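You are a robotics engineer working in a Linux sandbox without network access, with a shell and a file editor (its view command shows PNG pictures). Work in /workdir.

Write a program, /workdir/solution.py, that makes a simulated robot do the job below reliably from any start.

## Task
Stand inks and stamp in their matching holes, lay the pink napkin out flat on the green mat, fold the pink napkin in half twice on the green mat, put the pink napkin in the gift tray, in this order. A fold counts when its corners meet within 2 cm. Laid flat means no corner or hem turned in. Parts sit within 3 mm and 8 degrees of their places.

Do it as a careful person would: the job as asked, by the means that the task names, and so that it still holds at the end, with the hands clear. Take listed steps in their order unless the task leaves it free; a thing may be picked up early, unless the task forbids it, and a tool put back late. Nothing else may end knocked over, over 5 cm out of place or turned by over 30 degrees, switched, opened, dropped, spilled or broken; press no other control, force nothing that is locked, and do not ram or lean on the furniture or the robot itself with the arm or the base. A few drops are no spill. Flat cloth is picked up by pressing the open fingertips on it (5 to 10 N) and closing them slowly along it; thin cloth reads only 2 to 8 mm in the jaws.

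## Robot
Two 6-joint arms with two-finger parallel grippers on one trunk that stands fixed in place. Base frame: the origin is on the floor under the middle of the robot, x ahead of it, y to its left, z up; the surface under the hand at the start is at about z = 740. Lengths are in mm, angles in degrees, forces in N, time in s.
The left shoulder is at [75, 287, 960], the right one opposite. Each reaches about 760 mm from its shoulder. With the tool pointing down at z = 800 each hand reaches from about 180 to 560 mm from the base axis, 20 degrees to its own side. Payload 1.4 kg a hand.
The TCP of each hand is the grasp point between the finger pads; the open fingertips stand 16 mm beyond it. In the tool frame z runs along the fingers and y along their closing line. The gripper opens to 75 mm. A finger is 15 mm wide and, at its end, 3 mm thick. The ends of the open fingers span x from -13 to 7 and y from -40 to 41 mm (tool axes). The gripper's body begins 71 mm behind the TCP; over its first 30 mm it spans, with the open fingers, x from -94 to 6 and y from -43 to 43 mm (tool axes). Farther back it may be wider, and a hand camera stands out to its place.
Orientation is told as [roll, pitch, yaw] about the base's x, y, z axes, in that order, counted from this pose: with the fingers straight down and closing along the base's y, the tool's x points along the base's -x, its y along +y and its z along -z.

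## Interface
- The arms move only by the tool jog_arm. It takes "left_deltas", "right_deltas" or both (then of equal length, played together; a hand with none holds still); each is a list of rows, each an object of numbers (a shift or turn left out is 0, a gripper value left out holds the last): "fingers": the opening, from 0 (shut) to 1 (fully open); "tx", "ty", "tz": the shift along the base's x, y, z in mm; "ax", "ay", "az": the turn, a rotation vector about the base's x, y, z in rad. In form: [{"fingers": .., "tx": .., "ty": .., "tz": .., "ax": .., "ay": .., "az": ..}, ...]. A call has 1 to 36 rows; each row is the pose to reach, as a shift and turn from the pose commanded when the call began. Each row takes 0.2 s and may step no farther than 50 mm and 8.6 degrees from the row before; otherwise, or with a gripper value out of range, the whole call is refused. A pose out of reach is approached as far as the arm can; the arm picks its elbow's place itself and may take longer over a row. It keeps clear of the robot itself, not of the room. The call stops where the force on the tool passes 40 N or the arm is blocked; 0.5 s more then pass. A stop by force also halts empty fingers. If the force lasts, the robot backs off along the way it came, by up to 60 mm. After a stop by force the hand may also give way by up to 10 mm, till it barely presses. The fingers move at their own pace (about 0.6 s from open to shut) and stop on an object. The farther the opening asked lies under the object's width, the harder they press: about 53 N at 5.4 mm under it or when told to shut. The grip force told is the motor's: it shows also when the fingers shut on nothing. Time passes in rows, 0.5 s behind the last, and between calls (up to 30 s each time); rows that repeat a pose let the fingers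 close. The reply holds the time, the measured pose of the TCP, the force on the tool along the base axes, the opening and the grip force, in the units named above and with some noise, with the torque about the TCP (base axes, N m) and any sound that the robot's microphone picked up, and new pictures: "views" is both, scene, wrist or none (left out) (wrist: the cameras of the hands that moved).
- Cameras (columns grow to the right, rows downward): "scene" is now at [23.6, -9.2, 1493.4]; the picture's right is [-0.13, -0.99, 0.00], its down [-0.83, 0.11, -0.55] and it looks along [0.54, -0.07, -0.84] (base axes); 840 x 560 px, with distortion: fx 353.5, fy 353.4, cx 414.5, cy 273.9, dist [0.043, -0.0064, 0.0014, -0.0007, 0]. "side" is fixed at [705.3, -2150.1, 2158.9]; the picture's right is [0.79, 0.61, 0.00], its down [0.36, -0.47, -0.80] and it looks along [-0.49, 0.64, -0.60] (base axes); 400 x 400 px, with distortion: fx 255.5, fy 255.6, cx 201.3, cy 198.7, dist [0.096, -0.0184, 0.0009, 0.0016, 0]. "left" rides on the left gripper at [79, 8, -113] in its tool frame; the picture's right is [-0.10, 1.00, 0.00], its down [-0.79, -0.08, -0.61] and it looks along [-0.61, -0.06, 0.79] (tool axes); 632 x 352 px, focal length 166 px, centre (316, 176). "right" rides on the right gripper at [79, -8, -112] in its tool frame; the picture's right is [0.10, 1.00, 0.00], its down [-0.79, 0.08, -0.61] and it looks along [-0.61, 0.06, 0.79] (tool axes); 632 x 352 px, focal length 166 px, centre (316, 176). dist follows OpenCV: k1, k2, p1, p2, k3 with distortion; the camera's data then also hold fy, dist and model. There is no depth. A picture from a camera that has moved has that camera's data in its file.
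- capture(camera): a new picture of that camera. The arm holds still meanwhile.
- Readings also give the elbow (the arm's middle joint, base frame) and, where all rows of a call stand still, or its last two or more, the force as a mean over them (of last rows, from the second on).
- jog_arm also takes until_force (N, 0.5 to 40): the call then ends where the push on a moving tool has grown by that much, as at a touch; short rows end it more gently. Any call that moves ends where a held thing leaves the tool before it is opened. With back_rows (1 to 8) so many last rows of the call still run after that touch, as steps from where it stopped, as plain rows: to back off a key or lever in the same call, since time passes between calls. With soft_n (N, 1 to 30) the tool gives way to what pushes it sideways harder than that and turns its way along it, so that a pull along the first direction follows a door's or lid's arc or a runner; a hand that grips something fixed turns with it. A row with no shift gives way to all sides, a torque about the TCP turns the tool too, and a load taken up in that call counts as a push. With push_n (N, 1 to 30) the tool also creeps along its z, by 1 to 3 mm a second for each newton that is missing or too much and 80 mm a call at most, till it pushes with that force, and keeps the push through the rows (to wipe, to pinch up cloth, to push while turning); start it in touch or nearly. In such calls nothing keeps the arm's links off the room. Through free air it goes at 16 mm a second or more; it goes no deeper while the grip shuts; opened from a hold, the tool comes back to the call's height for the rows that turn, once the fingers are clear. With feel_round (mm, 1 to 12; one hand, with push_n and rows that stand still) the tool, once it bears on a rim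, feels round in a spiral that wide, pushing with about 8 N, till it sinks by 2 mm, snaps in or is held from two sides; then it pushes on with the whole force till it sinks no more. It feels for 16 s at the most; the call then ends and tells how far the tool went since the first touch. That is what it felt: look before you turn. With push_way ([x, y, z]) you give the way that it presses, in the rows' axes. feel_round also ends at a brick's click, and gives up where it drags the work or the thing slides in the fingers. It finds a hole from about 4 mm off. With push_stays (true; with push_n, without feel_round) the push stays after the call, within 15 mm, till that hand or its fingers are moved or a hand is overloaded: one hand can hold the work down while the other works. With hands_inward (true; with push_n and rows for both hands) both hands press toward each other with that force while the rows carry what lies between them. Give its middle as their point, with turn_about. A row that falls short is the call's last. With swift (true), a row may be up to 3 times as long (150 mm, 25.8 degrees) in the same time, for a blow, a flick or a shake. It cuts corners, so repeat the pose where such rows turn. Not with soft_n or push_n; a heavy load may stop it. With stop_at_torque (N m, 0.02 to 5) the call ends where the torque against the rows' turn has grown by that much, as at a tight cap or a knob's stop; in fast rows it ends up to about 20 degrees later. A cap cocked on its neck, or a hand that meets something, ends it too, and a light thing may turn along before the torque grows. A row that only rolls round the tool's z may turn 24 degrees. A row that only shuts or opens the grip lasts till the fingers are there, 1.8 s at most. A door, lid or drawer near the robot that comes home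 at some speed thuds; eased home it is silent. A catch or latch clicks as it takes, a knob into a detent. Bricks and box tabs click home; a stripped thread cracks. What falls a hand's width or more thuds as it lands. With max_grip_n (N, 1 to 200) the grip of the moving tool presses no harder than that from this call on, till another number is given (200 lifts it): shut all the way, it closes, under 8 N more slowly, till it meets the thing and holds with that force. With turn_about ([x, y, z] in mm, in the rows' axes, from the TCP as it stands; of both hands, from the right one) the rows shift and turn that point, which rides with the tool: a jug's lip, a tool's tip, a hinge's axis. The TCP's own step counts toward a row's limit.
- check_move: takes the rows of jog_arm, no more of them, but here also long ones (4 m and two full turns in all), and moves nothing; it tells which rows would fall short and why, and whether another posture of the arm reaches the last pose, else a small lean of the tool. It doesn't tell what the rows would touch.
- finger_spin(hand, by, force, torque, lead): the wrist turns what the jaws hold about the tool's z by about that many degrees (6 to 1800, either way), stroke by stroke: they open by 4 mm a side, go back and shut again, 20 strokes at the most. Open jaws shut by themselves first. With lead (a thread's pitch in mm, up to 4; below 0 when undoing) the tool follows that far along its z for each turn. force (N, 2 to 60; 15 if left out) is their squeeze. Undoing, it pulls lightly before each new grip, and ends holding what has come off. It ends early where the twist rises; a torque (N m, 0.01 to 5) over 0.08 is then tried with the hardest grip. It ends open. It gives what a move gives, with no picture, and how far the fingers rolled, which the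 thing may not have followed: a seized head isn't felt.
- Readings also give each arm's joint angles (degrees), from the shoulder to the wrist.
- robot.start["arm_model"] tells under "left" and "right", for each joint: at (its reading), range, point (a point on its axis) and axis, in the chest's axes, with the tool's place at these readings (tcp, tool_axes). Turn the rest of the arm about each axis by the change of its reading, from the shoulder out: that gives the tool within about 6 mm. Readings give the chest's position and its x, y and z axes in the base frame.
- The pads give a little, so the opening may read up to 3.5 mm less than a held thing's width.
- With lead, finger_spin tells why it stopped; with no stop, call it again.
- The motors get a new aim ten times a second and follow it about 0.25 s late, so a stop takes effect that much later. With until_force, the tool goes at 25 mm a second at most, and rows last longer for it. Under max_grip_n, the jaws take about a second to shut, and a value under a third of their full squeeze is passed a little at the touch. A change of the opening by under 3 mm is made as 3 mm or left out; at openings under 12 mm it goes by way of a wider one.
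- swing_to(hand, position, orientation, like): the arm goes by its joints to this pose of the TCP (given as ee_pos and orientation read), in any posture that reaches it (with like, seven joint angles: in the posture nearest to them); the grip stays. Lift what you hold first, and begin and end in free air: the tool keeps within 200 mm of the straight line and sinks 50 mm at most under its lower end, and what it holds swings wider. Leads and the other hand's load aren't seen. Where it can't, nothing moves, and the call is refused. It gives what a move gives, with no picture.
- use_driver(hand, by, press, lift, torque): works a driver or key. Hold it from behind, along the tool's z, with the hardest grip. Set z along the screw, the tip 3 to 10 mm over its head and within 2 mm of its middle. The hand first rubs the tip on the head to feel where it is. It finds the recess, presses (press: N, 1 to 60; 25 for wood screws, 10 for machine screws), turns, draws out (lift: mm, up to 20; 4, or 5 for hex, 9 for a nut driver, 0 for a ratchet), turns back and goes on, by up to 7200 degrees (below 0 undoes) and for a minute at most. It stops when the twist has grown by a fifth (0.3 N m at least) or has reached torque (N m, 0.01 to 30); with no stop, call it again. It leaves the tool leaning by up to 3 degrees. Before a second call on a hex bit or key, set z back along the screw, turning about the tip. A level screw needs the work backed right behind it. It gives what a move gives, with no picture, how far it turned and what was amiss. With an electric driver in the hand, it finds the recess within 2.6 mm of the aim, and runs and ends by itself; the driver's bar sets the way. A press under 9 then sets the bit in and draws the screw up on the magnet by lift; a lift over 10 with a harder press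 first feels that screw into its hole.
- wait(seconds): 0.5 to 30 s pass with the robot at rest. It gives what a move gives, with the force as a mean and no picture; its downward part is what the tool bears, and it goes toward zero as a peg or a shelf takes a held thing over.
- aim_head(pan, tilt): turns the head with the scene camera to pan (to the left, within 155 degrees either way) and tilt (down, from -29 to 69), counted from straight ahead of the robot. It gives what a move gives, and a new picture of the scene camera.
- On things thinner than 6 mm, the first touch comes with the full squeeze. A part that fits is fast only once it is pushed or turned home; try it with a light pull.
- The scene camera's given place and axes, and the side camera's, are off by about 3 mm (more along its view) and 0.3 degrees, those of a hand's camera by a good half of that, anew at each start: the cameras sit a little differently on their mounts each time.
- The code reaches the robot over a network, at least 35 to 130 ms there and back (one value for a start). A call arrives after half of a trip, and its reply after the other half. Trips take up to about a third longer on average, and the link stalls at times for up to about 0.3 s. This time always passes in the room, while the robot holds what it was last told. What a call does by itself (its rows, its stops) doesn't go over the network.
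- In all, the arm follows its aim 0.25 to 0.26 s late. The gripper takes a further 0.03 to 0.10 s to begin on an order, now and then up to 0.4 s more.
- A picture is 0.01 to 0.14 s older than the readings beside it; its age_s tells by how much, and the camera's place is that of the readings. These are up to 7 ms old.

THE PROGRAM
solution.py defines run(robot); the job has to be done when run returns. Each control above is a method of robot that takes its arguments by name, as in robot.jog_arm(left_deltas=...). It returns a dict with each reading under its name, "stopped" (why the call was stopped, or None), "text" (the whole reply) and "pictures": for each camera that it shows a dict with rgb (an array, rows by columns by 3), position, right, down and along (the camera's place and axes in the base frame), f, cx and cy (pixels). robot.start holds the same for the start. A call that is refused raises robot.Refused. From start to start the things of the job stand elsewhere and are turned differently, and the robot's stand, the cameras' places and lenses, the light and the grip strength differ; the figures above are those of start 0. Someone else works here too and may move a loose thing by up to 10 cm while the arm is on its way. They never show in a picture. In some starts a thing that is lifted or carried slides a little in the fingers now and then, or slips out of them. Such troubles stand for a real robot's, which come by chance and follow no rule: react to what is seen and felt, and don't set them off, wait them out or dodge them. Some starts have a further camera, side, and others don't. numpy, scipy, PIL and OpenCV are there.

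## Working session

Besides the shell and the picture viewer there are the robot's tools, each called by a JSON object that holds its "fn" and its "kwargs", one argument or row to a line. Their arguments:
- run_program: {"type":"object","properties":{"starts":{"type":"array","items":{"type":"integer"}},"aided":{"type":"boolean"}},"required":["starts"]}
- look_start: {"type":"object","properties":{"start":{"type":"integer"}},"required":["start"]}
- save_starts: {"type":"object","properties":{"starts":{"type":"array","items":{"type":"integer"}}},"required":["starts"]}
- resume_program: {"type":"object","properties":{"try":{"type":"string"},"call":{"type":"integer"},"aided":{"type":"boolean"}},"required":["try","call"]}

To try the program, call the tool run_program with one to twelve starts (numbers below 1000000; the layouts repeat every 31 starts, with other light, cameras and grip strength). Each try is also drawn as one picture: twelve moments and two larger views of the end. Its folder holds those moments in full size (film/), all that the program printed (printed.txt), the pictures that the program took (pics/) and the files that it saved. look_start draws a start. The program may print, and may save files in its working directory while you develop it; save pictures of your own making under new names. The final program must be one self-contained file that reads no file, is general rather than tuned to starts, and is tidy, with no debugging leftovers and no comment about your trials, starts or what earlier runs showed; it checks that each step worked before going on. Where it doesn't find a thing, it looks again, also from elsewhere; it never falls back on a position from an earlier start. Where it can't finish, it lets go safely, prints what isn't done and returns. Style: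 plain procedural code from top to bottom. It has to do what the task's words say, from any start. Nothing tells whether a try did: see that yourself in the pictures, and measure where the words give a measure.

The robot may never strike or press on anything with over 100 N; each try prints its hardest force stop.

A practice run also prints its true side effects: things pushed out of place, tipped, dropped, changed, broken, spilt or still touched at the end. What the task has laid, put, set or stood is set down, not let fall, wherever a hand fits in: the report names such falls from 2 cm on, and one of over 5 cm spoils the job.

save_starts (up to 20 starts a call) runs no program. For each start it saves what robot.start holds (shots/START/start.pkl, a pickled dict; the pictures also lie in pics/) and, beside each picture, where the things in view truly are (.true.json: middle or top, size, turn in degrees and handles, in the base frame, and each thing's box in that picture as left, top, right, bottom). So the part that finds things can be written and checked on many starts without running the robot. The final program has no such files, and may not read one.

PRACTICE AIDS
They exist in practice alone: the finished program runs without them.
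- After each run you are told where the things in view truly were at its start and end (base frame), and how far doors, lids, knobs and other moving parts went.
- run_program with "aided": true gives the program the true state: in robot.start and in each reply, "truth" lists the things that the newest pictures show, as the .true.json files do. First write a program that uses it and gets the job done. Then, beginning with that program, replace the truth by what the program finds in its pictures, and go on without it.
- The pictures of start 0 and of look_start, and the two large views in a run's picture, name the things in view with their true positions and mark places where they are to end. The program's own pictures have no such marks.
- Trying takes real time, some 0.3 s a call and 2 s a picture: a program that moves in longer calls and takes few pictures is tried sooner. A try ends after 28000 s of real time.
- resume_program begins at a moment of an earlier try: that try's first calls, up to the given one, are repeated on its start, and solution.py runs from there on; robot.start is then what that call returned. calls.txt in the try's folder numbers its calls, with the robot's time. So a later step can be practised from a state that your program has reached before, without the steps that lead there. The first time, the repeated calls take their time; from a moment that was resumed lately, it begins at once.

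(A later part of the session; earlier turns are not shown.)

{"fn": "run_program", "kwargs": {
  "starts": [1,5,6,10,13],
  "aided": true
}}

```text
start 1: the program ran to its end; ended at 153 s after 88 calls; force stops 0; side effects: kit napkin is still touched; picture: runs/097_start1/film.png
truly, at the start (base frame, mm): gift tray middle [519.0, 330.0, 754.0], turned -34.0 degrees; blue ink bottle middle [284.0, -362.0, 769.0], turned 91.0 degrees; red ink bottle middle [367.0, -340.0, 769.0], turned -122.0 degrees; yellow ink bottle middle [296.0, -278.0, 769.0], turned 63.0 degrees; green ink bottle middle [357.0, -425.0, 769.0], turned 3.0 degrees; snowflake stamp middle [275.0, -224.0, 767.0], turned -166.0 degrees; pink napkin middle [514.0, -218.0, 758.0], its own corners [[489.0, -134.0, 744.0], [484.0, -225.0, 741.0], [539.0, -379.0, 741.0], [571.0, -147.0, 743.0]], 28% lying open; green mat top [425.0, 0.0, 742.0], turned -90.0 degrees; gift tray top [537.0, 356.0, 745.0], turned -34.0 degrees; green album page middle [346.0, -515.0, 755.0], turned -87.0 degrees; purple album page middle [432.0, -515.0, 755.0], turned -88.0 degrees; ribbed drying rest middle [435.0, -515.0, 746.0], turned -90.0 degrees; red album page middle [518.0, -515.0, 755.0], turned -91.0 degrees
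truly, at the end (base frame, mm): gift tray middle [519.0, 330.0, 754.0], turned -34.0 degrees; blue ink bottle middle [284.0, -362.0, 769.0], turned 91.0 degrees; red ink bottle middle [367.0, -340.0, 769.0], turned -122.0 degrees; yellow ink bottle middle [296.0, -278.0, 769.0], turned 63.0 degrees; green ink bottle middle [357.0, -425.0, 769.0], turned 3.0 degrees; snowflake stamp middle [275.0, -224.0, 767.0], turned -166.0 degrees; pink napkin middle [510.0, -272.0, 751.0], its own corners [[484.0, -133.0, 743.0], [485.0, -247.0, 740.0], [563.0, -355.0, 743.0], [574.0, -251.0, 741.0]], 26% lying open; green mat top [425.0, 0.0, 742.0], turned -90.0 degrees; gift tray top [537.0, 356.0, 745.0], turned -34.0 degrees; red album page middle [518.0, -515.0, 755.0], turned -91.0 degrees; ribbed drying rest middle [435.0, -515.0, 746.0], turned -90.0 degrees; purple album page middle [432.0, -515.0, 755.0], turned -88.0 degrees; green album page middle [346.0, -515.0, 755.0], turned -87.0 degrees; teal album page middle [518.0, -653.0, 755.0], turned -93.0 degrees; album front cover middle [436.0, -653.0, 756.0], turned -92.0 degrees; ribbed drying rest middle [435.0, -653.0, 746.0], turned -90.0 degrees
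^^^^^^^^^^^^^^
  File "solution.py", line 2352, in call
    if time.time() - DEV['T0'] > DEV.get('limit', 3300): DEV['limit'] = 1e9; raise TimeoutError('dev limit')
                                                                             ^^^^^^^^^^^^^^^^^^^^^^^^^^^^^^^
TimeoutError: dev limit

start 5: the program ran to its end; ended at 168 s after 91 calls; force stops 0; side effects: kit napkin is still touched; picture: runs/097_start5/film.png
truly, at the start (base frame, mm): gift tray middle [440.0, 441.0, 754.0], turned -171.0 degrees; blue ink bottle middle [275.0, -201.0, 769.0], turned -77.0 degrees; red ink bottle middle [406.0, -221.0, 769.0], turned -121.0 degrees; yellow ink bottle middle [370.0, -312.0, 769.0], turned 100.0 degrees; green ink bottle middle [299.0, -318.0, 769.0], turned 144.0 degrees; snowflake stamp middle [328.0, -230.0, 767.0], turned -169.0 degrees; pink napkin middle [574.0, -107.0, 759.0], its own corners [[539.0, -14.0, 743.0], [517.0, -111.0, 741.0], [622.0, -247.0, 741.0], [688.0, -46.0, 741.0]], 35% lying open; green mat top [425.0, 100.0, 742.0], turned -90.0 degrees; gift tray top [445.0, 410.0, 745.0], turned -171.0 degrees; green album page middle [346.0, -415.0, 755.0], turned -87.0 degrees; purple album page middle [432.0, -415.0, 755.0], turned -88.0 degrees; ribbed drying rest middle [435.0, -415.0, 746.0], turned -90.0 degrees; red album page middle [518.0, -415.0, 755.0], turned -91.0 degrees
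truly, at the end (base frame, mm): gift tray middle [440.0, 441.0, 754.0], turned -171.0 degrees; blue ink bottle middle [275.0, -201.0, 769.0], turned -77.0 degrees; red ink bottle middle [406.0, -221.0, 769.0], turned -121.0 degrees; yellow ink bottle middle [370.0, -312.0, 769.0], turned 100.0 degrees; green ink bottle middle [299.0, -318.0, 769.0], turned 144.0 degrees; snowflake stamp middle [328.0, -230.0, 767.0], turned -169.0 degrees; pink napkin middle [579.0, -153.0, 751.0], its own corners [[531.0, -12.0, 743.0], [516.0, -112.0, 742.0], [609.0, -300.0, 741.0], [708.0, -93.0, 741.0]], 43% lying open; green mat top [425.0, 100.0, 742.0], turned -90.0 degrees; gift tray top [445.0, 410.0, 745.0], turned -171.0 degrees; red album page middle [518.0, -415.0, 755.0], turned -91.0 degrees; ribbed drying rest middle [435.0, -415.0, 746.0], turned -90.0 degrees; purple album page middle [432.0, -415.0, 755.0], turned -88.0 degrees; green album page middle [346.0, -415.0, 755.0], turned -87.0 degrees; teal album page middle [518.0, -553.0, 755.0], turned -93.0 degrees; album front cover middle [436.0, -553.0, 756.0], turned -92.0 degrees; ribbed drying rest middle [435.0, -553.0, 746.0], turned -90.0 degrees
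^^^^^^^^^^^^^^
  File "solution.py", line 2352, in call
    if time.time() - DEV['T0'] > DEV.get('limit', 3300): DEV['limit'] = 1e9; raise TimeoutError('dev limit')
                                                                             ^^^^^^^^^^^^^^^^^^^^^^^^^^^^^^^
TimeoutError: dev limit

start 6: the program ran to its end; ended at 144 s after 72 calls; force stops 0; side effects: kit napkin is still touched; picture: runs/097_start6/film.png
truly, at the start (base frame, mm): gift tray middle [400.0, 293.0, 754.0], turned -19.0 degrees; blue ink bottle middle [427.0, -416.0, 769.0], turned -157.0 degrees; red ink bottle middle [366.0, -354.0, 769.0], turned -132.0 degrees; yellow ink bottle middle [293.0, -333.0, 769.0], turned -176.0 degrees; green ink bottle middle [431.0, -324.0, 769.0], turned -6.0 degrees; snowflake stamp middle [370.0, -416.0, 767.0], turned 3.0 degrees; pink napkin middle [510.0, -298.0, 756.0], its own corners [[497.0, -195.0, 743.0], [468.0, -276.0, 741.0], [535.0, -436.0, 741.0], [623.0, -248.0, 743.0]], 33% lying open; green mat top [475.0, -50.0, 742.0], turned -90.0 degrees; gift tray top [410.0, 322.0, 745.0], turned -19.0 degrees; green album page middle [396.0, -565.0, 755.0], turned -87.0 degrees; purple album page middle [482.0, -565.0, 755.0], turned -88.0 degrees; ribbed drying rest middle [485.0, -565.0, 746.0], turned -90.0 degrees; red album page middle [568.0, -565.0, 755.0], turned -91.0 degrees
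truly, at the end (base frame, mm): gift tray middle [400.0, 293.0, 754.0], turned -19.0 degrees; blue ink bottle middle [427.0, -416.0, 769.0], turned -157.0 degrees; red ink bottle middle [366.0, -354.0, 769.0], turned -132.0 degrees; yellow ink bottle middle [293.0, -333.0, 769.0], turned -176.0 degrees; green ink bottle middle [431.0, -324.0, 769.0], turned -6.0 degrees; snowflake stamp middle [370.0, -416.0, 767.0], turned 3.0 degrees; pink napkin middle [509.0, -311.0, 753.0], its own corners [[504.0, -190.0, 743.0], [457.0, -278.0, 741.0], [511.0, -474.0, 741.0], [590.0, -337.0, 741.0]], 26% lying open; green mat top [475.0, -50.0, 742.0], turned -90.0 degrees; gift tray top [410.0, 322.0, 745.0], turned -19.0 degrees; ribbed drying rest middle [485.0, -565.0, 746.0], turned -90.0 degrees; purple album page middle [482.0, -565.0, 755.0], turned -88.0 degrees; red album page middle [568.0, -565.0, 755.0], turned -91.0 degrees; green album page middle [396.0, -565.0, 755.0], turned -87.0 degrees; album front cover middle [486.0, -703.0, 756.0], turned -92.0 degrees; ribbed drying rest middle [485.0, -703.0, 746.0], turned -90.0 degrees; teal album page middle [568.0, -703.0, 755.0], turned -93.0 degrees
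^^^^^^^^^^^^^^
  File "solution.py", line 2352, in call
    if time.time() - DEV['T0'] > DEV.get('limit', 3300): DEV['limit'] = 1e9; raise TimeoutError('dev limit')
                                                                             ^^^^^^^^^^^^^^^^^^^^^^^^^^^^^^^
TimeoutError: dev limit

start 10: the program ran to its end; ended at 157 s after 80 calls; force stops 0; side effects: kit napkin is still touched; picture: runs/097_start10/film.png
truly, at the start (base frame, mm): gift tray middle [503.0, 238.0, 754.0], turned 70.0 degrees; blue ink bottle middle [419.0, -313.0, 769.0], turned -172.0 degrees; red ink bottle middle [466.0, -386.0, 769.0], turned -72.0 degrees; yellow ink bottle middle [271.0, -216.0, 769.0], turned -107.0 degrees; green ink bottle middle [337.0, -344.0, 769.0], turned -88.0 degrees; snowflake stamp middle [257.0, -357.0, 767.0], turned -125.0 degrees; pink napkin middle [623.0, -256.0, 760.0], its own corners [[582.0, -176.0, 743.0], [571.0, -261.0, 741.0], [676.0, -394.0, 741.0], [639.0, -193.0, 749.0]], 28% lying open; green mat top [475.0, -50.0, 742.0], turned -90.0 degrees; gift tray top [474.0, 248.0, 745.0], turned 70.0 degrees; green album page middle [396.0, -565.0, 755.0], turned -87.0 degrees; white album page middle [396.0, -703.0, 755.0], turned -89.0 degrees; purple album page middle [482.0, -565.0, 755.0], turned -88.0 degrees; ribbed drying rest middle [485.0, -565.0, 746.0], turned -90.0 degrees; album front cover middle [486.0, -703.0, 756.0], turned -92.0 degrees; ribbed drying rest middle [485.0, -703.0, 746.0], turned -90.0 degrees; red album page middle [568.0, -565.0, 755.0], turned -91.0 degrees
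truly, at the end (base frame, mm): gift tray middle [503.0, 238.0, 754.0], turned 70.0 degrees; blue ink bottle middle [419.0, -313.0, 769.0], turned -172.0 degrees; red ink bottle middle [466.0, -386.0, 769.0], turned -72.0 degrees; yellow ink bottle middle [271.0, -216.0, 769.0], turned -107.0 degrees; green ink bottle middle [337.0, -344.0, 769.0], turned -88.0 degrees; snowflake stamp middle [257.0, -357.0, 767.0], turned -125.0 degrees; pink napkin middle [633.0, -294.0, 755.0], its own corners [[582.0, -176.0, 743.0], [562.0, -261.0, 742.0], [601.0, -377.0, 740.0], [789.0, -248.0, 741.0]], 37% lying open; green mat top [475.0, -50.0, 742.0], turned -90.0 degrees; gift tray top [474.0, 248.0, 745.0], turned 70.0 degrees; red album page middle [568.0, -565.0, 755.0], turned -91.0 degrees; ribbed drying rest middle [485.0, -565.0, 746.0], turned -90.0 degrees; purple album page middle [482.0, -565.0, 755.0], turned -88.0 degrees; green album page middle [396.0, -565.0, 755.0], turned -87.0 degrees; teal album page middle [568.0, -703.0, 755.0], turned -93.0 degrees; album front cover middle [486.0, -703.0, 756.0], turned -92.0 degrees; ribbed drying rest middle [485.0, -703.0, 746.0], turned -90.0 degrees
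^^^^^^^^^^^^^^
  File "solution.py", line 2352, in call
    if time.time() - DEV['T0'] > DEV.get('limit', 3300): DEV['limit'] = 1e9; raise TimeoutError('dev limit')
                                                                             ^^^^^^^^^^^^^^^^^^^^^^^^^^^^^^^
TimeoutError: dev limit

start 13: the program ran to its end; ended at 155 s after 79 calls; force stops 0; side effects: kit napkin is still touched; picture: runs/097_start13/film.png
truly, at the start (base frame, mm): gift tray middle [424.0, 329.0, 754.0], turned -2.0 degrees; blue ink bottle middle [321.0, -279.0, 769.0], turned -85.0 degrees; red ink bottle middle [342.0, -345.0, 769.0], turned 163.0 degrees; yellow ink bottle middle [306.0, -449.0, 769.0], turned 153.0 degrees; green ink bottle middle [467.0, -261.0, 769.0], turned 113.0 degrees; snowflake stamp middle [414.0, -290.0, 767.0], turned -121.0 degrees; pink napkin middle [604.0, -270.0, 754.0], its own corners [[577.0, -184.0, 744.0], [597.0, -289.0, 741.0], [681.0, -388.0, 741.0], [679.0, -206.0, 741.0]], 28% lying open; green mat top [475.0, 0.0, 742.0], turned -90.0 degrees; gift tray top [425.0, 360.0, 745.0], turned -2.0 degrees; green album page middle [396.0, -515.0, 755.0], turned -87.0 degrees; white album page middle [396.0, -653.0, 755.0], turned -89.0 degrees; purple album page middle [482.0, -515.0, 755.0], turned -88.0 degrees; ribbed drying rest middle [485.0, -515.0, 746.0], turned -90.0 degrees; album front cover middle [486.0, -653.0, 756.0], turned -92.0 degrees; ribbed drying rest middle [485.0, -653.0, 746.0], turned -90.0 degrees; red album page middle [568.0, -515.0, 755.0], turned -91.0 degrees
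truly, at the end (base frame, mm): gift tray middle [424.0, 329.0, 754.0], turned -2.0 degrees; blue ink bottle middle [321.0, -279.0, 769.0], turned -85.0 degrees; red ink bottle middle [342.0, -345.0, 769.0], turned 163.0 degrees; yellow ink bottle middle [306.0, -449.0, 769.0], turned 153.0 degrees; green ink bottle middle [467.0, -261.0, 769.0], turned 113.0 degrees; snowflake stamp middle [414.0, -290.0, 767.0], turned -121.0 degrees; pink napkin middle [627.0, -295.0, 751.0], its own corners [[553.0, -188.0, 743.0], [628.0, -309.0, 741.0], [713.0, -437.0, 741.0], [641.0, -236.0, 745.0]], 27% lying open; green mat top [475.0, 0.0, 742.0], turned -90.0 degrees; gift tray top [425.0, 360.0, 745.0], turned -2.0 degrees; red album page middle [568.0, -515.0, 755.0], turned -91.0 degrees; ribbed drying rest middle [485.0, -515.0, 746.0], turned -90.0 degrees; purple album page middle [482.0, -515.0, 755.0], turned -88.0 degrees; teal album page middle [568.0, -653.0, 755.0], turned -93.0 degrees; green album page middle [396.0, -515.0, 755.0], turned -87.0 degrees; album front cover middle [486.0, -653.0, 756.0], turned -92.0 degrees; ribbed drying rest middle [485.0, -653.0, 746.0], turned -90.0 degrees
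^^^^^^^^^^^^^^
  File "solution.py", line 2352, in call
    if time.time() - DEV['T0'] > DEV.get('limit', 3300): DEV['limit'] = 1e9; raise TimeoutError('dev limit')
                                                                             ^^^^^^^^^^^^^^^^^^^^^^^^^^^^^^^
TimeoutError: dev limit
```

```bash
cd /workdir/runs; grep -h GRIP 097_start*/printed.txt | cut -d']' -f2- | sort; grep -h "^stopped" 097_start*/printed.txt | sed 's/[0-9.]\+/N/g' | sort | uniq -c
```

```text
 GRIP mid 0.8 200 (3.2, 9.5) (3.0, 7.9) (3.0, 8.0) top 881.0
 GRIP mid 0.8 200 (3.8, 12.2) (1.8, 60.2) (1.8, 60.2) top 864.0
 GRIP mid 1.5 200 (2.0, 42.1) (2.0, 42.1) (2.0, 42.6) top 888.0
 GRIP mid 2.5 200 (3.0, 2.4) (2.8, 1.9) (2.8, 1.8) top 897.0
 GRIP mid 3.5 200 (4.5, 7.4) (3.5, 1.9) (3.5, 1.6) top 882.0
 GRIP mid 4.5 200 (6.5, 23.2) (6.1, 21.0) (6.1, 20.6) top 845.0
 GRIP tip 0 8 (0.0, 33.5) (0.0, 33.9) (0.0, 33.2) top 793.0
 GRIP tip 0.8 200 (1.4, 60.5) (1.4, 59.9) (1.4, 59.8) top 866.0
 GRIP tip 0.8 200 (1.5, 54.2) (1.5, 54.0) (1.5, 53.8) top 860.0
 GRIP tip 2.5 200 (1.4, 57.8) (1.4, 58.5) (3.2, 0.1) top 789.0
 GRIP tip 2.5 200 (1.8, 0.0) (2.1, 0.2) (2.1, 0.1) top 799.0
 GRIP tip 2.5 200 (2.4, 1.7) (2.4, 1.3) (2.4, 1.6) top 795.0
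 GRIP tip 2.5 200 (2.8, 0.1) (2.8, 0.1) (2.8, 0.1) top 793.0
 GRIP tip 2.5 200 (2.8, 3.5) (2.4, 2.2) (2.4, 2.0) top 817.0
 GRIP tip 2.5 8 (2.2, 2.6) (1.9, 1.5) (1.9, 1.2) top 832.0
 GRIP tip 2.5 8 (2.6, 1.7) (2.4, 2.0) (2.4, 2.7) top 828.0
 GRIP tip 2.5 8 (2.9, 4.5) (2.9, 4.2) (2.9, 4.3) top 866.0
 GRIP tip 4.5 200 (5.0, 0.1) (4.3, 0.1) (4.3, 0.1) top 791.0
      1 stopped: stopped in row N (right hand): the arm was blocked; the commanded pose is now the measured one
      5 stopped: stopped in row N (right hand): the held thing left the tool; the commanded pose is now the measured one
```

```bash
cd /workdir/dev; wc -l p*.py; cat build.py; cat p1_base.py
```

```text
   592 p1_base.py
   183 p2_see.py
   481 p3_parts.py
   623 p4_cloth.py
   197 p5_fold.py
   195 p6_tray.py
    66 p7_main.py
    18 pk.py
    22 plan.py
  2377 total
import sys,base64,zlib,pickle,glob
# build.py exp.py [checkpoint.pkl]
s=''.join(open(f).read() for f in sorted(glob.glob('/workdir/dev/p[0-9]_*.py')))
if sys.argv[1]=='final':
    s=''.join(l for l in s.splitlines(True) if '#DEV' not in l)
else:
    s+=open('/workdir/dev/harness.py').read()+open('/workdir/dev/explib.py').read()
    if len(sys.argv)>2:
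        b=open(sys.argv[2],'rb').read()
        s+='RESUME = %r\n'%base64.b64encode(zlib.compress(b)).decode()
        print('resume at call',pickle.loads(b)[1])
    if sys.argv[1]!='dev': s+=open('/workdir/dev/'+sys.argv[1]).read()
compile(s,'solution.py','exec')
open('/workdir/solution.py','w').write(s)
"""Stands the inks and the stamp in the gift tray, lays the napkin flat, folds it twice and puts it in the tray.

Lengths are in mm and angles in radians unless a name or a comment says degrees.  A pose is (position, rotation
matrix).  S is the dict that holds the robot, its last reply and all that has been measured so far.
"""
import itertools

import cv2
import numpy as np
from scipy.ndimage import gaussian_filter1d, map_coordinates, maximum_filter1d
from scipy.optimize import least_squares
from scipy.spatial.transform import Rotation

# ---------------------------------------------------------------- the arms

SIDES = {'left': 1, 'right': -1}
DOWN = np.diag([-1.0, 1.0, -1.0])
UP = np.array([0.0, 0.0, 1.0])
JOINT_POINTS = np.array([[60, 0, 919], [80, 0, 960], [80, 0, 1224], [325, 0, 1284], [325, 0, 1210], [325, 0, 1210.0]])
JOINT_AXES = np.array([[0, 0, 1], [0, 1, 0], [0, 1, 0], [0, 1, 0], [1, 0, 0], [0, 0, 1.0]])
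HOME_TCP = np.array([281, 0, 1043.7])
JOINT_LOW = np.radians([-140, -80, -68, -172, -80, -112])
JOINT_HIGH = np.radians([140, 110, 80, -5, 80, 112])
BACKLASH = np.radians([0.17, 0.05, 0.02, 0.02, 0.12, 0.07])
STIFFNESS = np.array([80, 80, 80, 10, 10, 10.0])
JOINT_LAG = np.array([0, 0, 0, 0.45, 0.45, 0.45])
TIP = 16.0


def rot(vector):
    return cv2.Rodrigues(np.asarray(vector, float))[0]


def rotvec(R):
    return Rotation.from_matrix(R).as_rotvec()


def unit(v):
    return np.asarray(v, float) / (np.linalg.norm(v, axis=-1, keepdims=True) + 1e-12)


def heading(v):
    return np.degrees(np.arctan2(v[1], v[0]))


def toward(degrees):
    return np.array([np.cos(np.radians(degrees)), np.sin(np.radians(degrees))])


def wrap(degrees, period=360):
    return (degrees + period / 2) % period - period / 2


def at(xy, z):
    return np.array([xy[0], xy[1], z], float)


def grid(*ranges):
    return np.array(list(itertools.product(*ranges)), float)


def tool(yaw=0.0, lean=0.0, roll=0.0):
    """Fingers down, the hand facing yaw, the fingers leaning ahead by lean and to the left by roll (degrees)."""
    yaw, lean, roll = np.radians([yaw, lean, roll])
    return rot([0, 0, yaw]) @ rot([roll, 0, 0]) @ rot([0, -lean, 0]) @ DOWN


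def arm_base(side):
    return np.array([60.0, 300.0 * SIDES[side]])


def forward(side, q):
    R, t = np.eye(3), np.array([0.0, 300.0 * SIDES[side], 0.0])
    for point, axis, angle in zip(JOINT_POINTS, JOINT_AXES, q):
        turn = rot(axis * angle)
        t, R = R @ (point - turn @ point) + t, R @ turn
    return R @ HOME_TCP + t, R @ DOWN


def inverse(side, p, R):
    """Joint angles for a pose; the arm is taken as stretched where the pose is too far."""
    wrist = p + R @ [-44, 0, -166.3] - at(arm_base(side), 960)
    pan = np.arctan2(wrist[1], wrist[0])
    M = rot([0, 0, -pan]) @ R @ DOWN
    pitch, tilt, spin = np.arctan2(M[0, 2], M[2, 2]), -np.arcsin(np.clip(M[1, 2], -1, 1)), np.arctan2(M[1, 0], M[1, 1])
    r, z = np.hypot(wrist[0], wrist[1]) - 20 + 74 * np.sin(pitch), wrist[2] + 74 * np.cos(pitch)
    upper, fore, span = 264.0, np.hypot(245, 60), np.hypot(r, z)
    shoulder = np.arctan2(r, z) - np.arccos(np.clip((upper ** 2 + span ** 2 - fore ** 2) / (2 * upper * span), -1, 1))
    slope = np.arctan2(r - upper * np.sin(shoulder), z - upper * np.cos(shoulder)) - np.arctan2(245, 60)
    return np.array([pan, shoulder, slope - shoulder, pitch - slope, tilt, spin])


def read_pose(reply, side):
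    R = Rotation.from_euler('xyz', reply[side + '_orientation'], degrees=True).as_matrix() @ DOWN
    return np.array(reply[side + '_ee_pos'], float), R


def true_pose(side, model, q):
    """Where the tool is at these joint readings; model holds joint offsets (degrees), base shift, camera errors."""
    p, R = forward(side, q + np.radians(model[:6]))
    return p + model[6:9], R


def joints_for(S, side, p, R):
    model = S['model'][side]
    return inverse(side, p - model[6:9], R) - np.radians(model[:6])


def margin(S, side, p, R):
    """Degrees that the joints have left to their limits at a pose; below 0 it is out of reach."""
    q = joints_for(S, side, p, R)
    return np.degrees(min((q - JOINT_LOW).min(), (JOINT_HIGH - q).min()))


def joints_read(S, side):
    return inverse(side, *read_pose(S['reply'], side))


def joints_now(S, side):
    q = joints_read(S, side)
    return q - BACKLASH * np.tanh((S['command'][side] - q) / 0.003)


def hand(S, side):
    return true_pose(side, S['model'][side], joints_now(S, side))


def friction(q):
    """By how much each joint's command has to lead it before it moves."""
    reach = 264 * np.sin(q[1]) + 130
    return np.radians([0.25, 0.35 + 0.0042 * max(reach, 60), 1.0, 0.7, 0.85, 0.75])


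# ---------------------------------------------------------------- moving

class Trouble(Exception):
    """The job cannot be carried on."""


def send(S, plans, fingers=None, **options):
    """Plays rows of commanded joint angles, one list for each side, and keeps track of the command."""
    count = len(next(iter(plans.values())))
    for first in range(0, count, 36):
        rows = {}
        for side, plan in plans.items():
            p0, R0 = forward(side, S['command'][side])
            rows[side + '_deltas'] = []
            for k in range(first, min(first + 36, count)):
                p, R = forward(side, plan[k])
                row = dict(zip(('tx', 'ty', 'tz', 'ax', 'ay', 'az'), map(float, np.r_[p - p0, rotvec(R @ R0.T)])))
                if fingers and side in fingers:
                    openings = np.atleast_1d(fingers[side])
                    row['fingers'] = float(np.clip(openings[min(k, len(openings) - 1)] / 75, 0, 1))
                rows[side + '_deltas'].append(row)
        if first + 36 < count:
            S['reply'] = S['robot'].jog_arm(**rows, **dict(options, views='none'))
        else:
            S['reply'] = S['robot'].jog_arm(**rows, **dict({'views': 'none'}, **options))
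        for side, plan in plans.items():
            S['command'][side] = plan[min(first + 36, count) - 1]
        if S['reply']['stopped']:
            print('stopped:', S['reply']['stopped'])
            for side in plans:
                S['command'][side] = joints_read(S, side)
                S['aim'][side] = hand(S, side)
            return False
        if 'out of reach' in S['reply']['text']:
            for side in plans:
                start_afresh(S, side)
            return False
    return True


def start_afresh(S, side):
    """Makes the command known again, after the robot has changed it by itself, by swinging to where the hand is."""
    reply = S['reply']
    S['command'][side] = joints_read(S, side)
    try:
        S['reply'] = S['robot'].swing_to(hand=side, position=list(reply[side + '_ee_pos']), like=list(reply[side + '_joint angles']),
                                         orientation=list(reply[side + '_orientation']))
        S['astray'].discard(side)
    except S['robot'].Refused:
        S['astray'].add(side)
        say('swing refused', side)  #DEV
    S['aim'][side] = hand(S, side)


def between(a, b, share):
    return a[0] + (b[0] - a[0]) * share, rot(rotvec(b[1] @ a[1].T) * share) @ a[1]


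def move(S, paths, step=38.0, turn=6.5, hold=0, fingers=None, **options):
    """Leads the hands through lists of true poses, with the joints' friction allowed for.  False if stopped."""
    paths = {side: [S['aim'][side]] + (path if isinstance(path, list) else [path]) for side, path in paths.items()}
    poses = {side: [] for side in paths}
    for k in range(len(next(iter(paths.values()))) - 1):
        need = max(max(np.linalg.norm(path[k + 1][0] - path[k][0]) / step,
                       np.degrees(np.linalg.norm(rotvec(path[k + 1][1] @ path[k][1].T))) / turn) for path in paths.values())
        count = max(1, int(np.ceil(need - 1e-6)))
        for side, path in paths.items():
            poses[side] += [between(path[k], path[k + 1], (i + 1) / count) for i in range(count)]
    plans = {}
    for side, path in paths.items():
        last = joints_read(S, side)
        lead = S['command'][side] - last
        plans[side] = []
        angles = [np.clip(joints_for(S, side, *pose), JOINT_LOW, JOINT_HIGH) for pose in poses[side]]
        for q, after in zip(angles, angles[1:] + angles[-1:]):
            limit = friction(q)
            lead = np.clip(lead + np.clip(5 * (q - last), -0.7 * limit, 0.7 * limit), -limit, limit)
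            plans[side].append(q + lead + JOINT_LAG * (after - q))
            last = q
        plans[side] += plans[side][-1:] * hold
        S['aim'][side] = path[-1]
    return send(S, in_small_steps(S, plans), fingers, **options)


def in_small_steps(S, plans):
    """Splits any row that is longer than the robot accepts."""
    def too_long(side, rows):
        poses = [forward(side, q) for q in rows]
        return any(np.linalg.norm(p1 - p0) > 48.5 or np.degrees(np.linalg.norm(rotvec(R1 @ R0.T))) > 8.3
                   for (p0, R0), (p1, R1) in zip(poses, poses[1:]))

    result = {side: [S['command'][side]] for side in plans}
    for k in range(len(next(iter(plans.values())))):
        count = 2
        while any(too_long(side, np.linspace(result[side][-1], plan[k], count)) for side, plan in plans.items()):
            count += 1
        for side, plan in plans.items():
            result[side] += list(np.linspace(result[side][-1], plan[k], count)[1:])
    return {side: rows[1:] for side, rows in result.items()}


def miss(S, side):
    """How far the fingertips are from where they are meant to be."""
    (p, R), (p_aim, R_aim) = hand(S, side), S['aim'][side]
    return p + TIP * R[:, 2] - p_aim - TIP * R_aim[:, 2]


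def settle(S, sides, within=1.5, tries=4):
    """Works off what friction has left between the hands and their aims, the slant of the closing line included."""
    for _ in range(tries):
        plans = {}
        for side in sides:
            slant = np.degrees(hand(S, side)[1][2, 1] - S['aim'][side][1][2, 1])
            if max(np.linalg.norm(miss(S, side)), 4 * abs(slant)) > within:
                goal, q = joints_for(S, side, *S['aim'][side]), joints_read(S, side)
                error = goal - joints_now(S, side)
                way, lead = np.sign(error), S['command'][side] - q
                wanted = q + error + way * np.clip(way * lead, 0.65 * friction(q), friction(q) + np.radians(1.5))
                plans[side] = [np.where(np.abs(error) > np.radians(0.08), wanted, S['command'][side])] * 2
        if not plans or not send(S, in_small_steps(S, plans)):
            break


def tips_at(point, R):
    """The pose that puts the fingertips at a point."""
    return np.asarray(point, float) - TIP * R[:, 2], R


def reaching(S, side, point, yaw=None, lean=10, spare=10, roll=0):
    """Yaw and lean, as near to the wished ones as reach allows, for the fingertips at a point; None if too far."""
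    bearing = heading(point[:2] - arm_base(side))
    yaw = bearing if yaw is None else bearing + wrap(yaw - bearing)
    options = [(extra + 45 * share * abs(yaw - bearing) / 30, yaw + share * (bearing - yaw), lean + extra)
               for share in np.linspace(0, 1, 6) for extra in range(0, 90 - int(lean), 3)]
    for _, turned, leaned in sorted(options):
        if margin(S, side, *tips_at(point, tool(turned, leaned, roll))) > spare:
            return turned, leaned
    return None


def grip(S, openings, rows=3, **options):
    """Moves the fingers to these openings (mm) with the arms at rest."""
    return send(S, {side: [S['command'][side]] * rows for side in openings}, openings, **options)


def width(S, side):
    return S['reply'][side + '_width']


def parked(side):
    return np.array([270.0, 300.0 if side == 'left' else -400.0, 1130.0]), tool(0 if side == 'left' else -25, 35)


def park(S, sides=tuple(SIDES), **options):
    return move(S, {side: parked(side) for side in sides}, step=44, **options)


# ---------------------------------------------------------------- cameras

def camera_axes(pic):
    u, _, v = np.linalg.svd(np.array([pic['right'], pic['down'], pic['along']], float).T)
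    return u @ v


def placed(pic, p, R):
    return dict(pic, position=np.asarray(p, float), right=R[:, 0], down=R[:, 1], along=R[:, 2])


def nudged(pic, x):
    return placed(pic, pic['position'] + x[:3], rot(np.radians(x[3:6])) @ camera_axes(pic))


def project(pic, points):
    c = (np.asarray(points, float) - pic['position']) @ np.array([pic['right'], pic['down'], pic['along']], float).T
    depth = np.maximum(c[..., 2], 1e-3)
    x, y = c[..., 0] / depth, c[..., 1] / depth
    if 'dist' in pic:
        k1, k2, p1, p2, k3 = pic['dist']
        r2 = np.minimum(x * x + y * y, 3.0)
        k = 1 + r2 * (k1 + r2 * (k2 + r2 * k3))
        x, y = x * k + 2 * p1 * x * y + p2 * (r2 + 2 * x * x), y * k + p1 * (r2 + 2 * y * y) + 2 * p2 * x * y
    return np.stack([x * pic['f'] + pic['cx'], y * pic.get('fy', pic['f']) + pic['cy']], -1)


def rays(pic, pixels):
    K = np.array([[pic['f'], 0, pic['cx']], [0, pic.get('fy', pic['f']), pic['cy']], [0, 0, 1]])
    flat = np.asarray(pixels, float).reshape(-1, 1, 2)
    flat = cv2.undistortPoints(flat, K, np.array(pic.get('dist', np.zeros(5)), float)).reshape(-1, 2)
    return np.c_[flat, np.ones(len(flat))] @ camera_axes(pic).T


def on_plane(pic, pixels, z):
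    d = rays(pic, pixels)
    return pic['position'] + d * ((z - pic['position'][2]) / np.minimum(d[:, 2], -1e-3))[:, None]


def in_picture(pic, pixels, border=2):
    height, breadth = pic['rgb'].shape[:2]
    return ((pixels >= border) & (pixels <= [breadth - 1 - border, height - 1 - border])).all(-1)


def sample(image, pixels):
    """The image's values at any array of pixel positions."""
    flat = np.asarray(pixels, float).reshape(-1, 2)
    layers = image[..., None] if image.ndim == 2 else image
    values = np.stack([map_coordinates(layers[..., c], flat.T[::-1], output=np.float32, order=1, mode='nearest')
                       for c in range(layers.shape[2])], -1)
    return values.reshape(np.shape(pixels)[:-1] + image.shape[2:])


def mounted(pic, mount, side, model, q):
    """A hand camera's picture with the place that the arm's model gives it."""
    p, R = true_pose(side, model, q)
    return placed(pic, p + R @ (mount[0] + model[9:12]), R @ rot(np.radians(model[12:15])) @ mount[1])


def hand_picture(S, side):
    """A new picture of a hand's camera, placed where that camera truly is."""
    S['reply'] = S['robot'].jog_arm(**{side + '_deltas': [{}]}, views='wrist')
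    pic = S['reply']['pictures'][side]
    p, R = read_pose(S['reply'], side)
    S['mount'][side] = R.T @ (np.array(pic['position'], float) - p), R.T @ camera_axes(pic)
    return dict(mounted(pic, S['mount'][side], side, S['model'][side], joints_now(S, side)), side=side,
                white=S['white'].get(side))


def head_picture(S):
    pic = S['robot'].capture(camera='scene')['pictures']['scene']
    return nudged(dict(pic, position=np.array(pic['position'], float), white=S['white'].get('head')), S['head error'])


# ---------------------------------------------------------------- the mat, and calibrating on its grid

TABLE_Z = 740.0
MAT_Z = 742.0
MAT_SIZE = np.array([380.0, 420.0])
GRID_SHARE = 0.9434


def to_frame(frame, points):
    """Points in a flat frame (x, y, turn)."""
    c, s = np.cos(frame[2]), np.sin(frame[2])
    return (np.asarray(points, float)[..., :2] - frame[:2]) @ np.array([[c, -s], [s, c]])


def from_frame(frame, points, z):
    c, s = np.cos(frame[2]), np.sin(frame[2])
    xy = np.asarray(points, float) @ np.array([[c, s], [-s, c]]) + frame[:2]
    return np.concatenate([xy, np.broadcast_to(z, xy.shape[:-1])[..., None]], -1)


def smooth(pic, sigma=1.0):
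    return cv2.GaussianBlur(pic['rgb'].astype(np.float32), (0, 0), sigma)


def square(size):
    return np.ones((size, size), np.uint8)


def mat_mask(pic):
    red, green, blue = np.moveaxis(smooth(pic), -1, 0)
    mask = (((green - red) / (green + red + 20) > 0.09) & (green > 0.95 * blue)).astype(np.uint8)
    mask = cv2.morphologyEx(cv2.morphologyEx(mask, cv2.MORPH_CLOSE, square(5)), cv2.MORPH_OPEN, square(5))
    count, labels, stats, _ = cv2.connectedComponentsWithStats(mask)
    if count < 2:
        return mask
    return np.isin(labels, 1 + np.flatnonzero(stats[1:, 4] > 0.1 * stats[1:, 4].max())).astype(np.uint8)


def mat_rim(pic, mask):
    """Pixels where the mat borders on the bare table."""
    outlines = cv2.findContours(mask, cv2.RETR_EXTERNAL, cv2.CHAIN_APPROX_NONE)[0]
    if not outlines:
        return np.zeros((0, 2))
    rim = np.vstack([outline[:, 0] for outline in outlines]).astype(float)
    rim = rim[in_picture(pic, rim, 5)][::2]
    soft = cv2.GaussianBlur(mask.astype(np.float32), (0, 0), 2)
    inward = sample(np.dstack([cv2.Sobel(soft, -1, 1, 0), cv2.Sobel(soft, -1, 0, 1)]), rim)
    inward /= np.linalg.norm(inward, axis=1)[:, None] + 1e-6
    image = smooth(pic)
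    greenness = (image[..., 1] - image[..., 0]) / (image[..., 1] + image[..., 0] + 20)
    sharp = sample(greenness, rim + 2.5 * inward) - sample(greenness, rim - 2.5 * inward) > 0.12
    red, green, blue = sample(image, rim - 4 * inward).T
    bare = (green > 0.95 * np.median(image[..., 1][mask > 0])) & (red + blue < 2.14 * green) & (blue > 0.64 * red)
    return rim[sharp & bare]


def off_rim(mat, points):
    return (np.abs(to_frame(mat, points)) - MAT_SIZE / 2).max(-1)


def softened(errors, scale):
    return np.sign(errors) * scale * np.sqrt(np.log1p((errors / scale) ** 2))


def grid_marks(pic, mat, mask, reach):
    """Points of the mat's grid lines, the pixels where those lines show, and the lines' normals in the picture."""
    lines = np.linspace(-0.5, 0.5, 17) * GRID_SHARE
    middles = (lines[1:] + lines[:-1]) / 2
    a, b = [v.ravel() for v in np.meshgrid(lines, np.r_[middles - 0.01, middles + 0.01])]
    marks, across = np.r_[np.c_[a, b], np.c_[b, a]] * MAT_SIZE, np.repeat(np.eye(2), len(a), 0)
    offsets = np.arange(-11, 11.01, 0.5)
    scans = project(pic, from_frame(mat, marks[:, None] + across[:, None] * offsets[:, None], MAT_Z))
    along = project(pic, from_frame(mat, marks + across[:, ::-1], MAT_Z)) - scans[:, 22]
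    normals = along[:, ::-1] * [-1, 1] / (np.linalg.norm(along, axis=1)[:, None] + 1e-9)
    usable = in_picture(pic, scans).all(1) & (np.abs(((scans[:, 24] - scans[:, 22]) * normals).sum(1)) > 0.25)
    marks, scans, normals = marks[usable], scans[usable], normals[usable]
    light = smooth(pic, 0.7)[..., :2].sum(2)
    profiles = map_coordinates(light - cv2.GaussianBlur(light, (0, 0), 1.8), [scans[..., 1], scans[..., 0]], order=3)
    n, i = np.arange(len(marks)), np.argmax(np.where(np.abs(offsets) <= reach, profiles, -99), 1).clip(1, 43)
    before, peak, after = profiles[n, i - 1], profiles[n, i], profiles[n, i + 1]
    shift = np.clip(0.5 * (before - after) / np.minimum(before - 2 * peak + after, -1e-6), -1, 1)
    found = scans[n, i] + shift[:, None] * (scans[n, i + 1] - scans[n, i - 1]) / 2
    good = (peak > 2.5) & (peak >= before) & (peak >= after) & (sample(cv2.erode(mask, square(5)), found) > 0.5)
    return marks[good], found[good], normals[good]


def find_mat(pic):
    """The mat's frame and the head camera's small error, or None."""
    mask = mat_mask(pic)
    rim_pixels = mat_rim(pic, mask)
    if len(rim_pixels) < 60:
        return None
    rim = on_plane(pic, rim_pixels, MAT_Z)
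    inside = on_plane(pic, np.argwhere(mask)[::7, ::-1], MAT_Z)[:, :2].astype(np.float32)
    middle, _, turn = cv2.minAreaRect(inside)
    best = None
    for quarter in (0, 90):
        mat = np.r_[middle, np.radians(wrap(turn + quarter, 180))]
        for scale in (10, 2):
            mat = least_squares(lambda m: softened(off_rim(m, rim), scale), mat, x_scale=[1, 1, 0.01]).x
        x = np.r_[np.zeros(6), mat]
        for reach, scale in ((10, 2), (6, 0.6), (3, 0.3)):
            marks, found, normals = grid_marks(nudged(pic, x), x[6:], mask, reach)
            fit = least_squares(lambda v: np.r_[softened(((project(nudged(pic, v), from_frame(v[6:], marks, MAT_Z))
                                                           - found) * normals).sum(1), scale),
                                                v[:6] / [3, 3, 4, 0.3, 0.3, 0.3] * 0.4], x, x_scale='jac')
            x = fit.x
        score = np.sum(np.abs(fit.fun[:-6]) < 0.35)
        on_rim = np.mean(np.abs(off_rim(x[6:], on_plane(nudged(pic, x), rim_pixels, MAT_Z))) < 8)
        if score > max(150, 0.7 * len(marks)) and on_rim > 0.75 and (best is None or score > best[0]):
            best = score, x[6:], x[:6]
    return best and best[1:]


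def place_by_mat(pic, mat, rough):
    """The picture with its camera placed by the mat's grid, or None.  rough: the rim is matched first."""
    mask = mat_mask(pic)
    rim = mat_rim(pic, mask)
    if rough:
        rim = rim[np.abs(off_rim(mat, on_plane(pic, rim, MAT_Z))) < 80] if len(rim) else rim
        if len(rim) < 40:
            return None
        weight = 250 / np.linalg.norm(on_plane(pic, rim, MAT_Z) - pic['position'], axis=1)
        x = np.zeros(6)
        for scale in (20, 6, 2):
            x = least_squares(lambda v: np.r_[0.3 * softened(off_rim(mat, on_plane(nudged(pic, v), rim, MAT_Z)) * weight,
                                                             scale), v / [4, 4, 4, 2.5, 2.5, 2.5]], x).x
        pic = nudged(pic, x)
    for reach, scale in ((10, 2), (8, 1), (5, 0.4), (3, 0.3))[0 if rough else 2:]:
        marks, found, normals = grid_marks(pic, mat, mask, reach)
        if len(marks) < 150:
            return None
        points = from_frame(mat, marks, MAT_Z)
        fit = least_squares(lambda v: np.r_[((project(nudged(pic, v), points) - found) * normals).sum(1), v * 0.03],
                            np.zeros(6), loss='cauchy', f_scale=scale)
        pic = nudged(pic, fit.x)
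    if np.mean(np.abs(fit.fun[:-6]) < 0.5) < 0.85:
        return None
    if rough and np.mean(np.abs(off_rim(mat, on_plane(pic, rim, MAT_Z))) > 12) > 0.15:
        return None
    return pic


def table_white(pic, mat):
    """The colour in which this camera shows the white table round the mat."""
    points = from_frame(mat, grid(np.arange(-220, 300, 15), np.arange(-400, 400, 15)), TABLE_Z)
    pixels = project(pic, points[off_rim(mat, points) > 15])
    colours = sample(smooth(pic), pixels[in_picture(pic, pixels)])
    colours = colours[(colours.min(1) > 0.62 * colours.max(1)) & (colours.max(1) < 252)]
    if len(colours) < 10:
        return np.full(3, 200, np.float32)
    return np.median(colours[colours[:, 1] > 0.7 * np.percentile(colours[:, 1], 80)], 0)


def learn_from(S, side, pic, rough=False):
    """Improves the arm's model by a hand picture that shows the mat.  False if the grid was not found."""
    seen = place_by_mat(pic, S['mat'], rough)
    if seen is None:
        return False
    S['sightings'][side].append((joints_now(S, side), seen['position'], camera_axes(seen)))
    mount = S['mount'][side]

    def errors(model):
        parts = [model / np.r_[0.6, 1, 1.2, 3, 3, 3, 12, 12, 8, 1.5, 1.5, 2.5, 0.25, 0.25, 0.25] * 0.6]
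        for q, position, axes in S['sightings'][side][-24:]:
            guess = mounted({}, mount, side, model, q)
            turn = rotvec(camera_axes(guess) @ axes.T)
            shift = guess['position'] - position + np.cross(turn, -axes @ mount[1].T @ mount[0])
            parts.append(softened(np.r_[shift, 5 * np.degrees(turn)], 8 if rough else 2))
        return np.concatenate(parts)

    goal = joints_for(S, side, *S['aim'][side])
    S['model'][side] = least_squares(errors, S['model'][side]).x
    S['aim'][side] = true_pose(side, S['model'][side], goal)
    return True


def calibrate(S, side):
    """Shows the mat to a hand's camera from several sides and fits the arm's model to it."""
    sign, whites = SIDES[side], []
    views = [(20, 70, 930, 0, 5, 0), (110, 0, 900, 45, 28, 0), (30, -60, 880, -15, 15, 0), (-40, 40, 850, -55, 0, 8),
             (-60, 130, 840, 20, 0, -10), (120, 130, 850, -30, 30, 0), (0, 0, 960, 0, 10, 0), (50, 100, 900, 30, 15, 0)]
    for count, (ahead, aside, z, turn, lean, roll) in enumerate(views):
        if count >= 6 and len(S['sightings'][side]) >= 5:
            break
        p = np.array([S['mat'][0] + ahead, np.clip(S['mat'][1] + sign * aside, -150, 150), z])
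        p[1] = sign * max(sign * p[1], -70)
        bearing = heading(p[:2] - arm_base(side))
        for extra in range(0, 40, 4):
            R = tool(bearing, lean + extra, sign * roll) @ rot([0, 0, np.radians(sign * turn + bearing / 2)])
            if margin(S, side, p, R) > 8:
                break
            p[:2] -= 8 * toward(bearing)
        move(S, {side: (p, R)}, step=44, hold=1, fingers={side: 75})
        pic = hand_picture(S, side)
        learn_from(S, side, pic, rough=True)
        whites.append(table_white(pic, S['mat']))
    S['white'][side] = np.median(whites, 0)
    if len(S['sightings'][side]) < 3:
        raise Trouble(f'the {side} hand camera does not find the grid of the mat')


def begin(robot):
    S = {'robot': robot, 'reply': robot.start, 'head error': np.zeros(6), 'mount': {}, 'white': {}, 'astray': set(),
         'model': {side: np.zeros(15) for side in SIDES}, 'sightings': {side: [] for side in SIDES}, 'let go at': [],
         'dice': np.random.default_rng(0)}
    S['command'] = {side: joints_read(S, side) for side in SIDES}
    S['aim'] = {side: hand(S, side) for side in SIDES}
    return S


def get_ready(S):
    """Clears the head's view, finds the mat and calibrates both arms on it."""
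    park(S)
    for pan, tilt in ((0, 58), (0, 52), (10, 60), (-10, 60)):
        S['reply'] = S['robot'].aim_head(pan=pan, tilt=tilt)
        pic = S['reply']['pictures']['scene']
        found = find_mat(dict(pic, position=np.array(pic['position'], float)))
        if found:
            break
    else:
        raise Trouble('the green mat is not in view')
    S['mat'], S['head error'] = found
    S['white']['head'] = table_white(pic, S['mat'])
    for side in SIDES:
        calibrate(S, side)
        park(S, [side])
```

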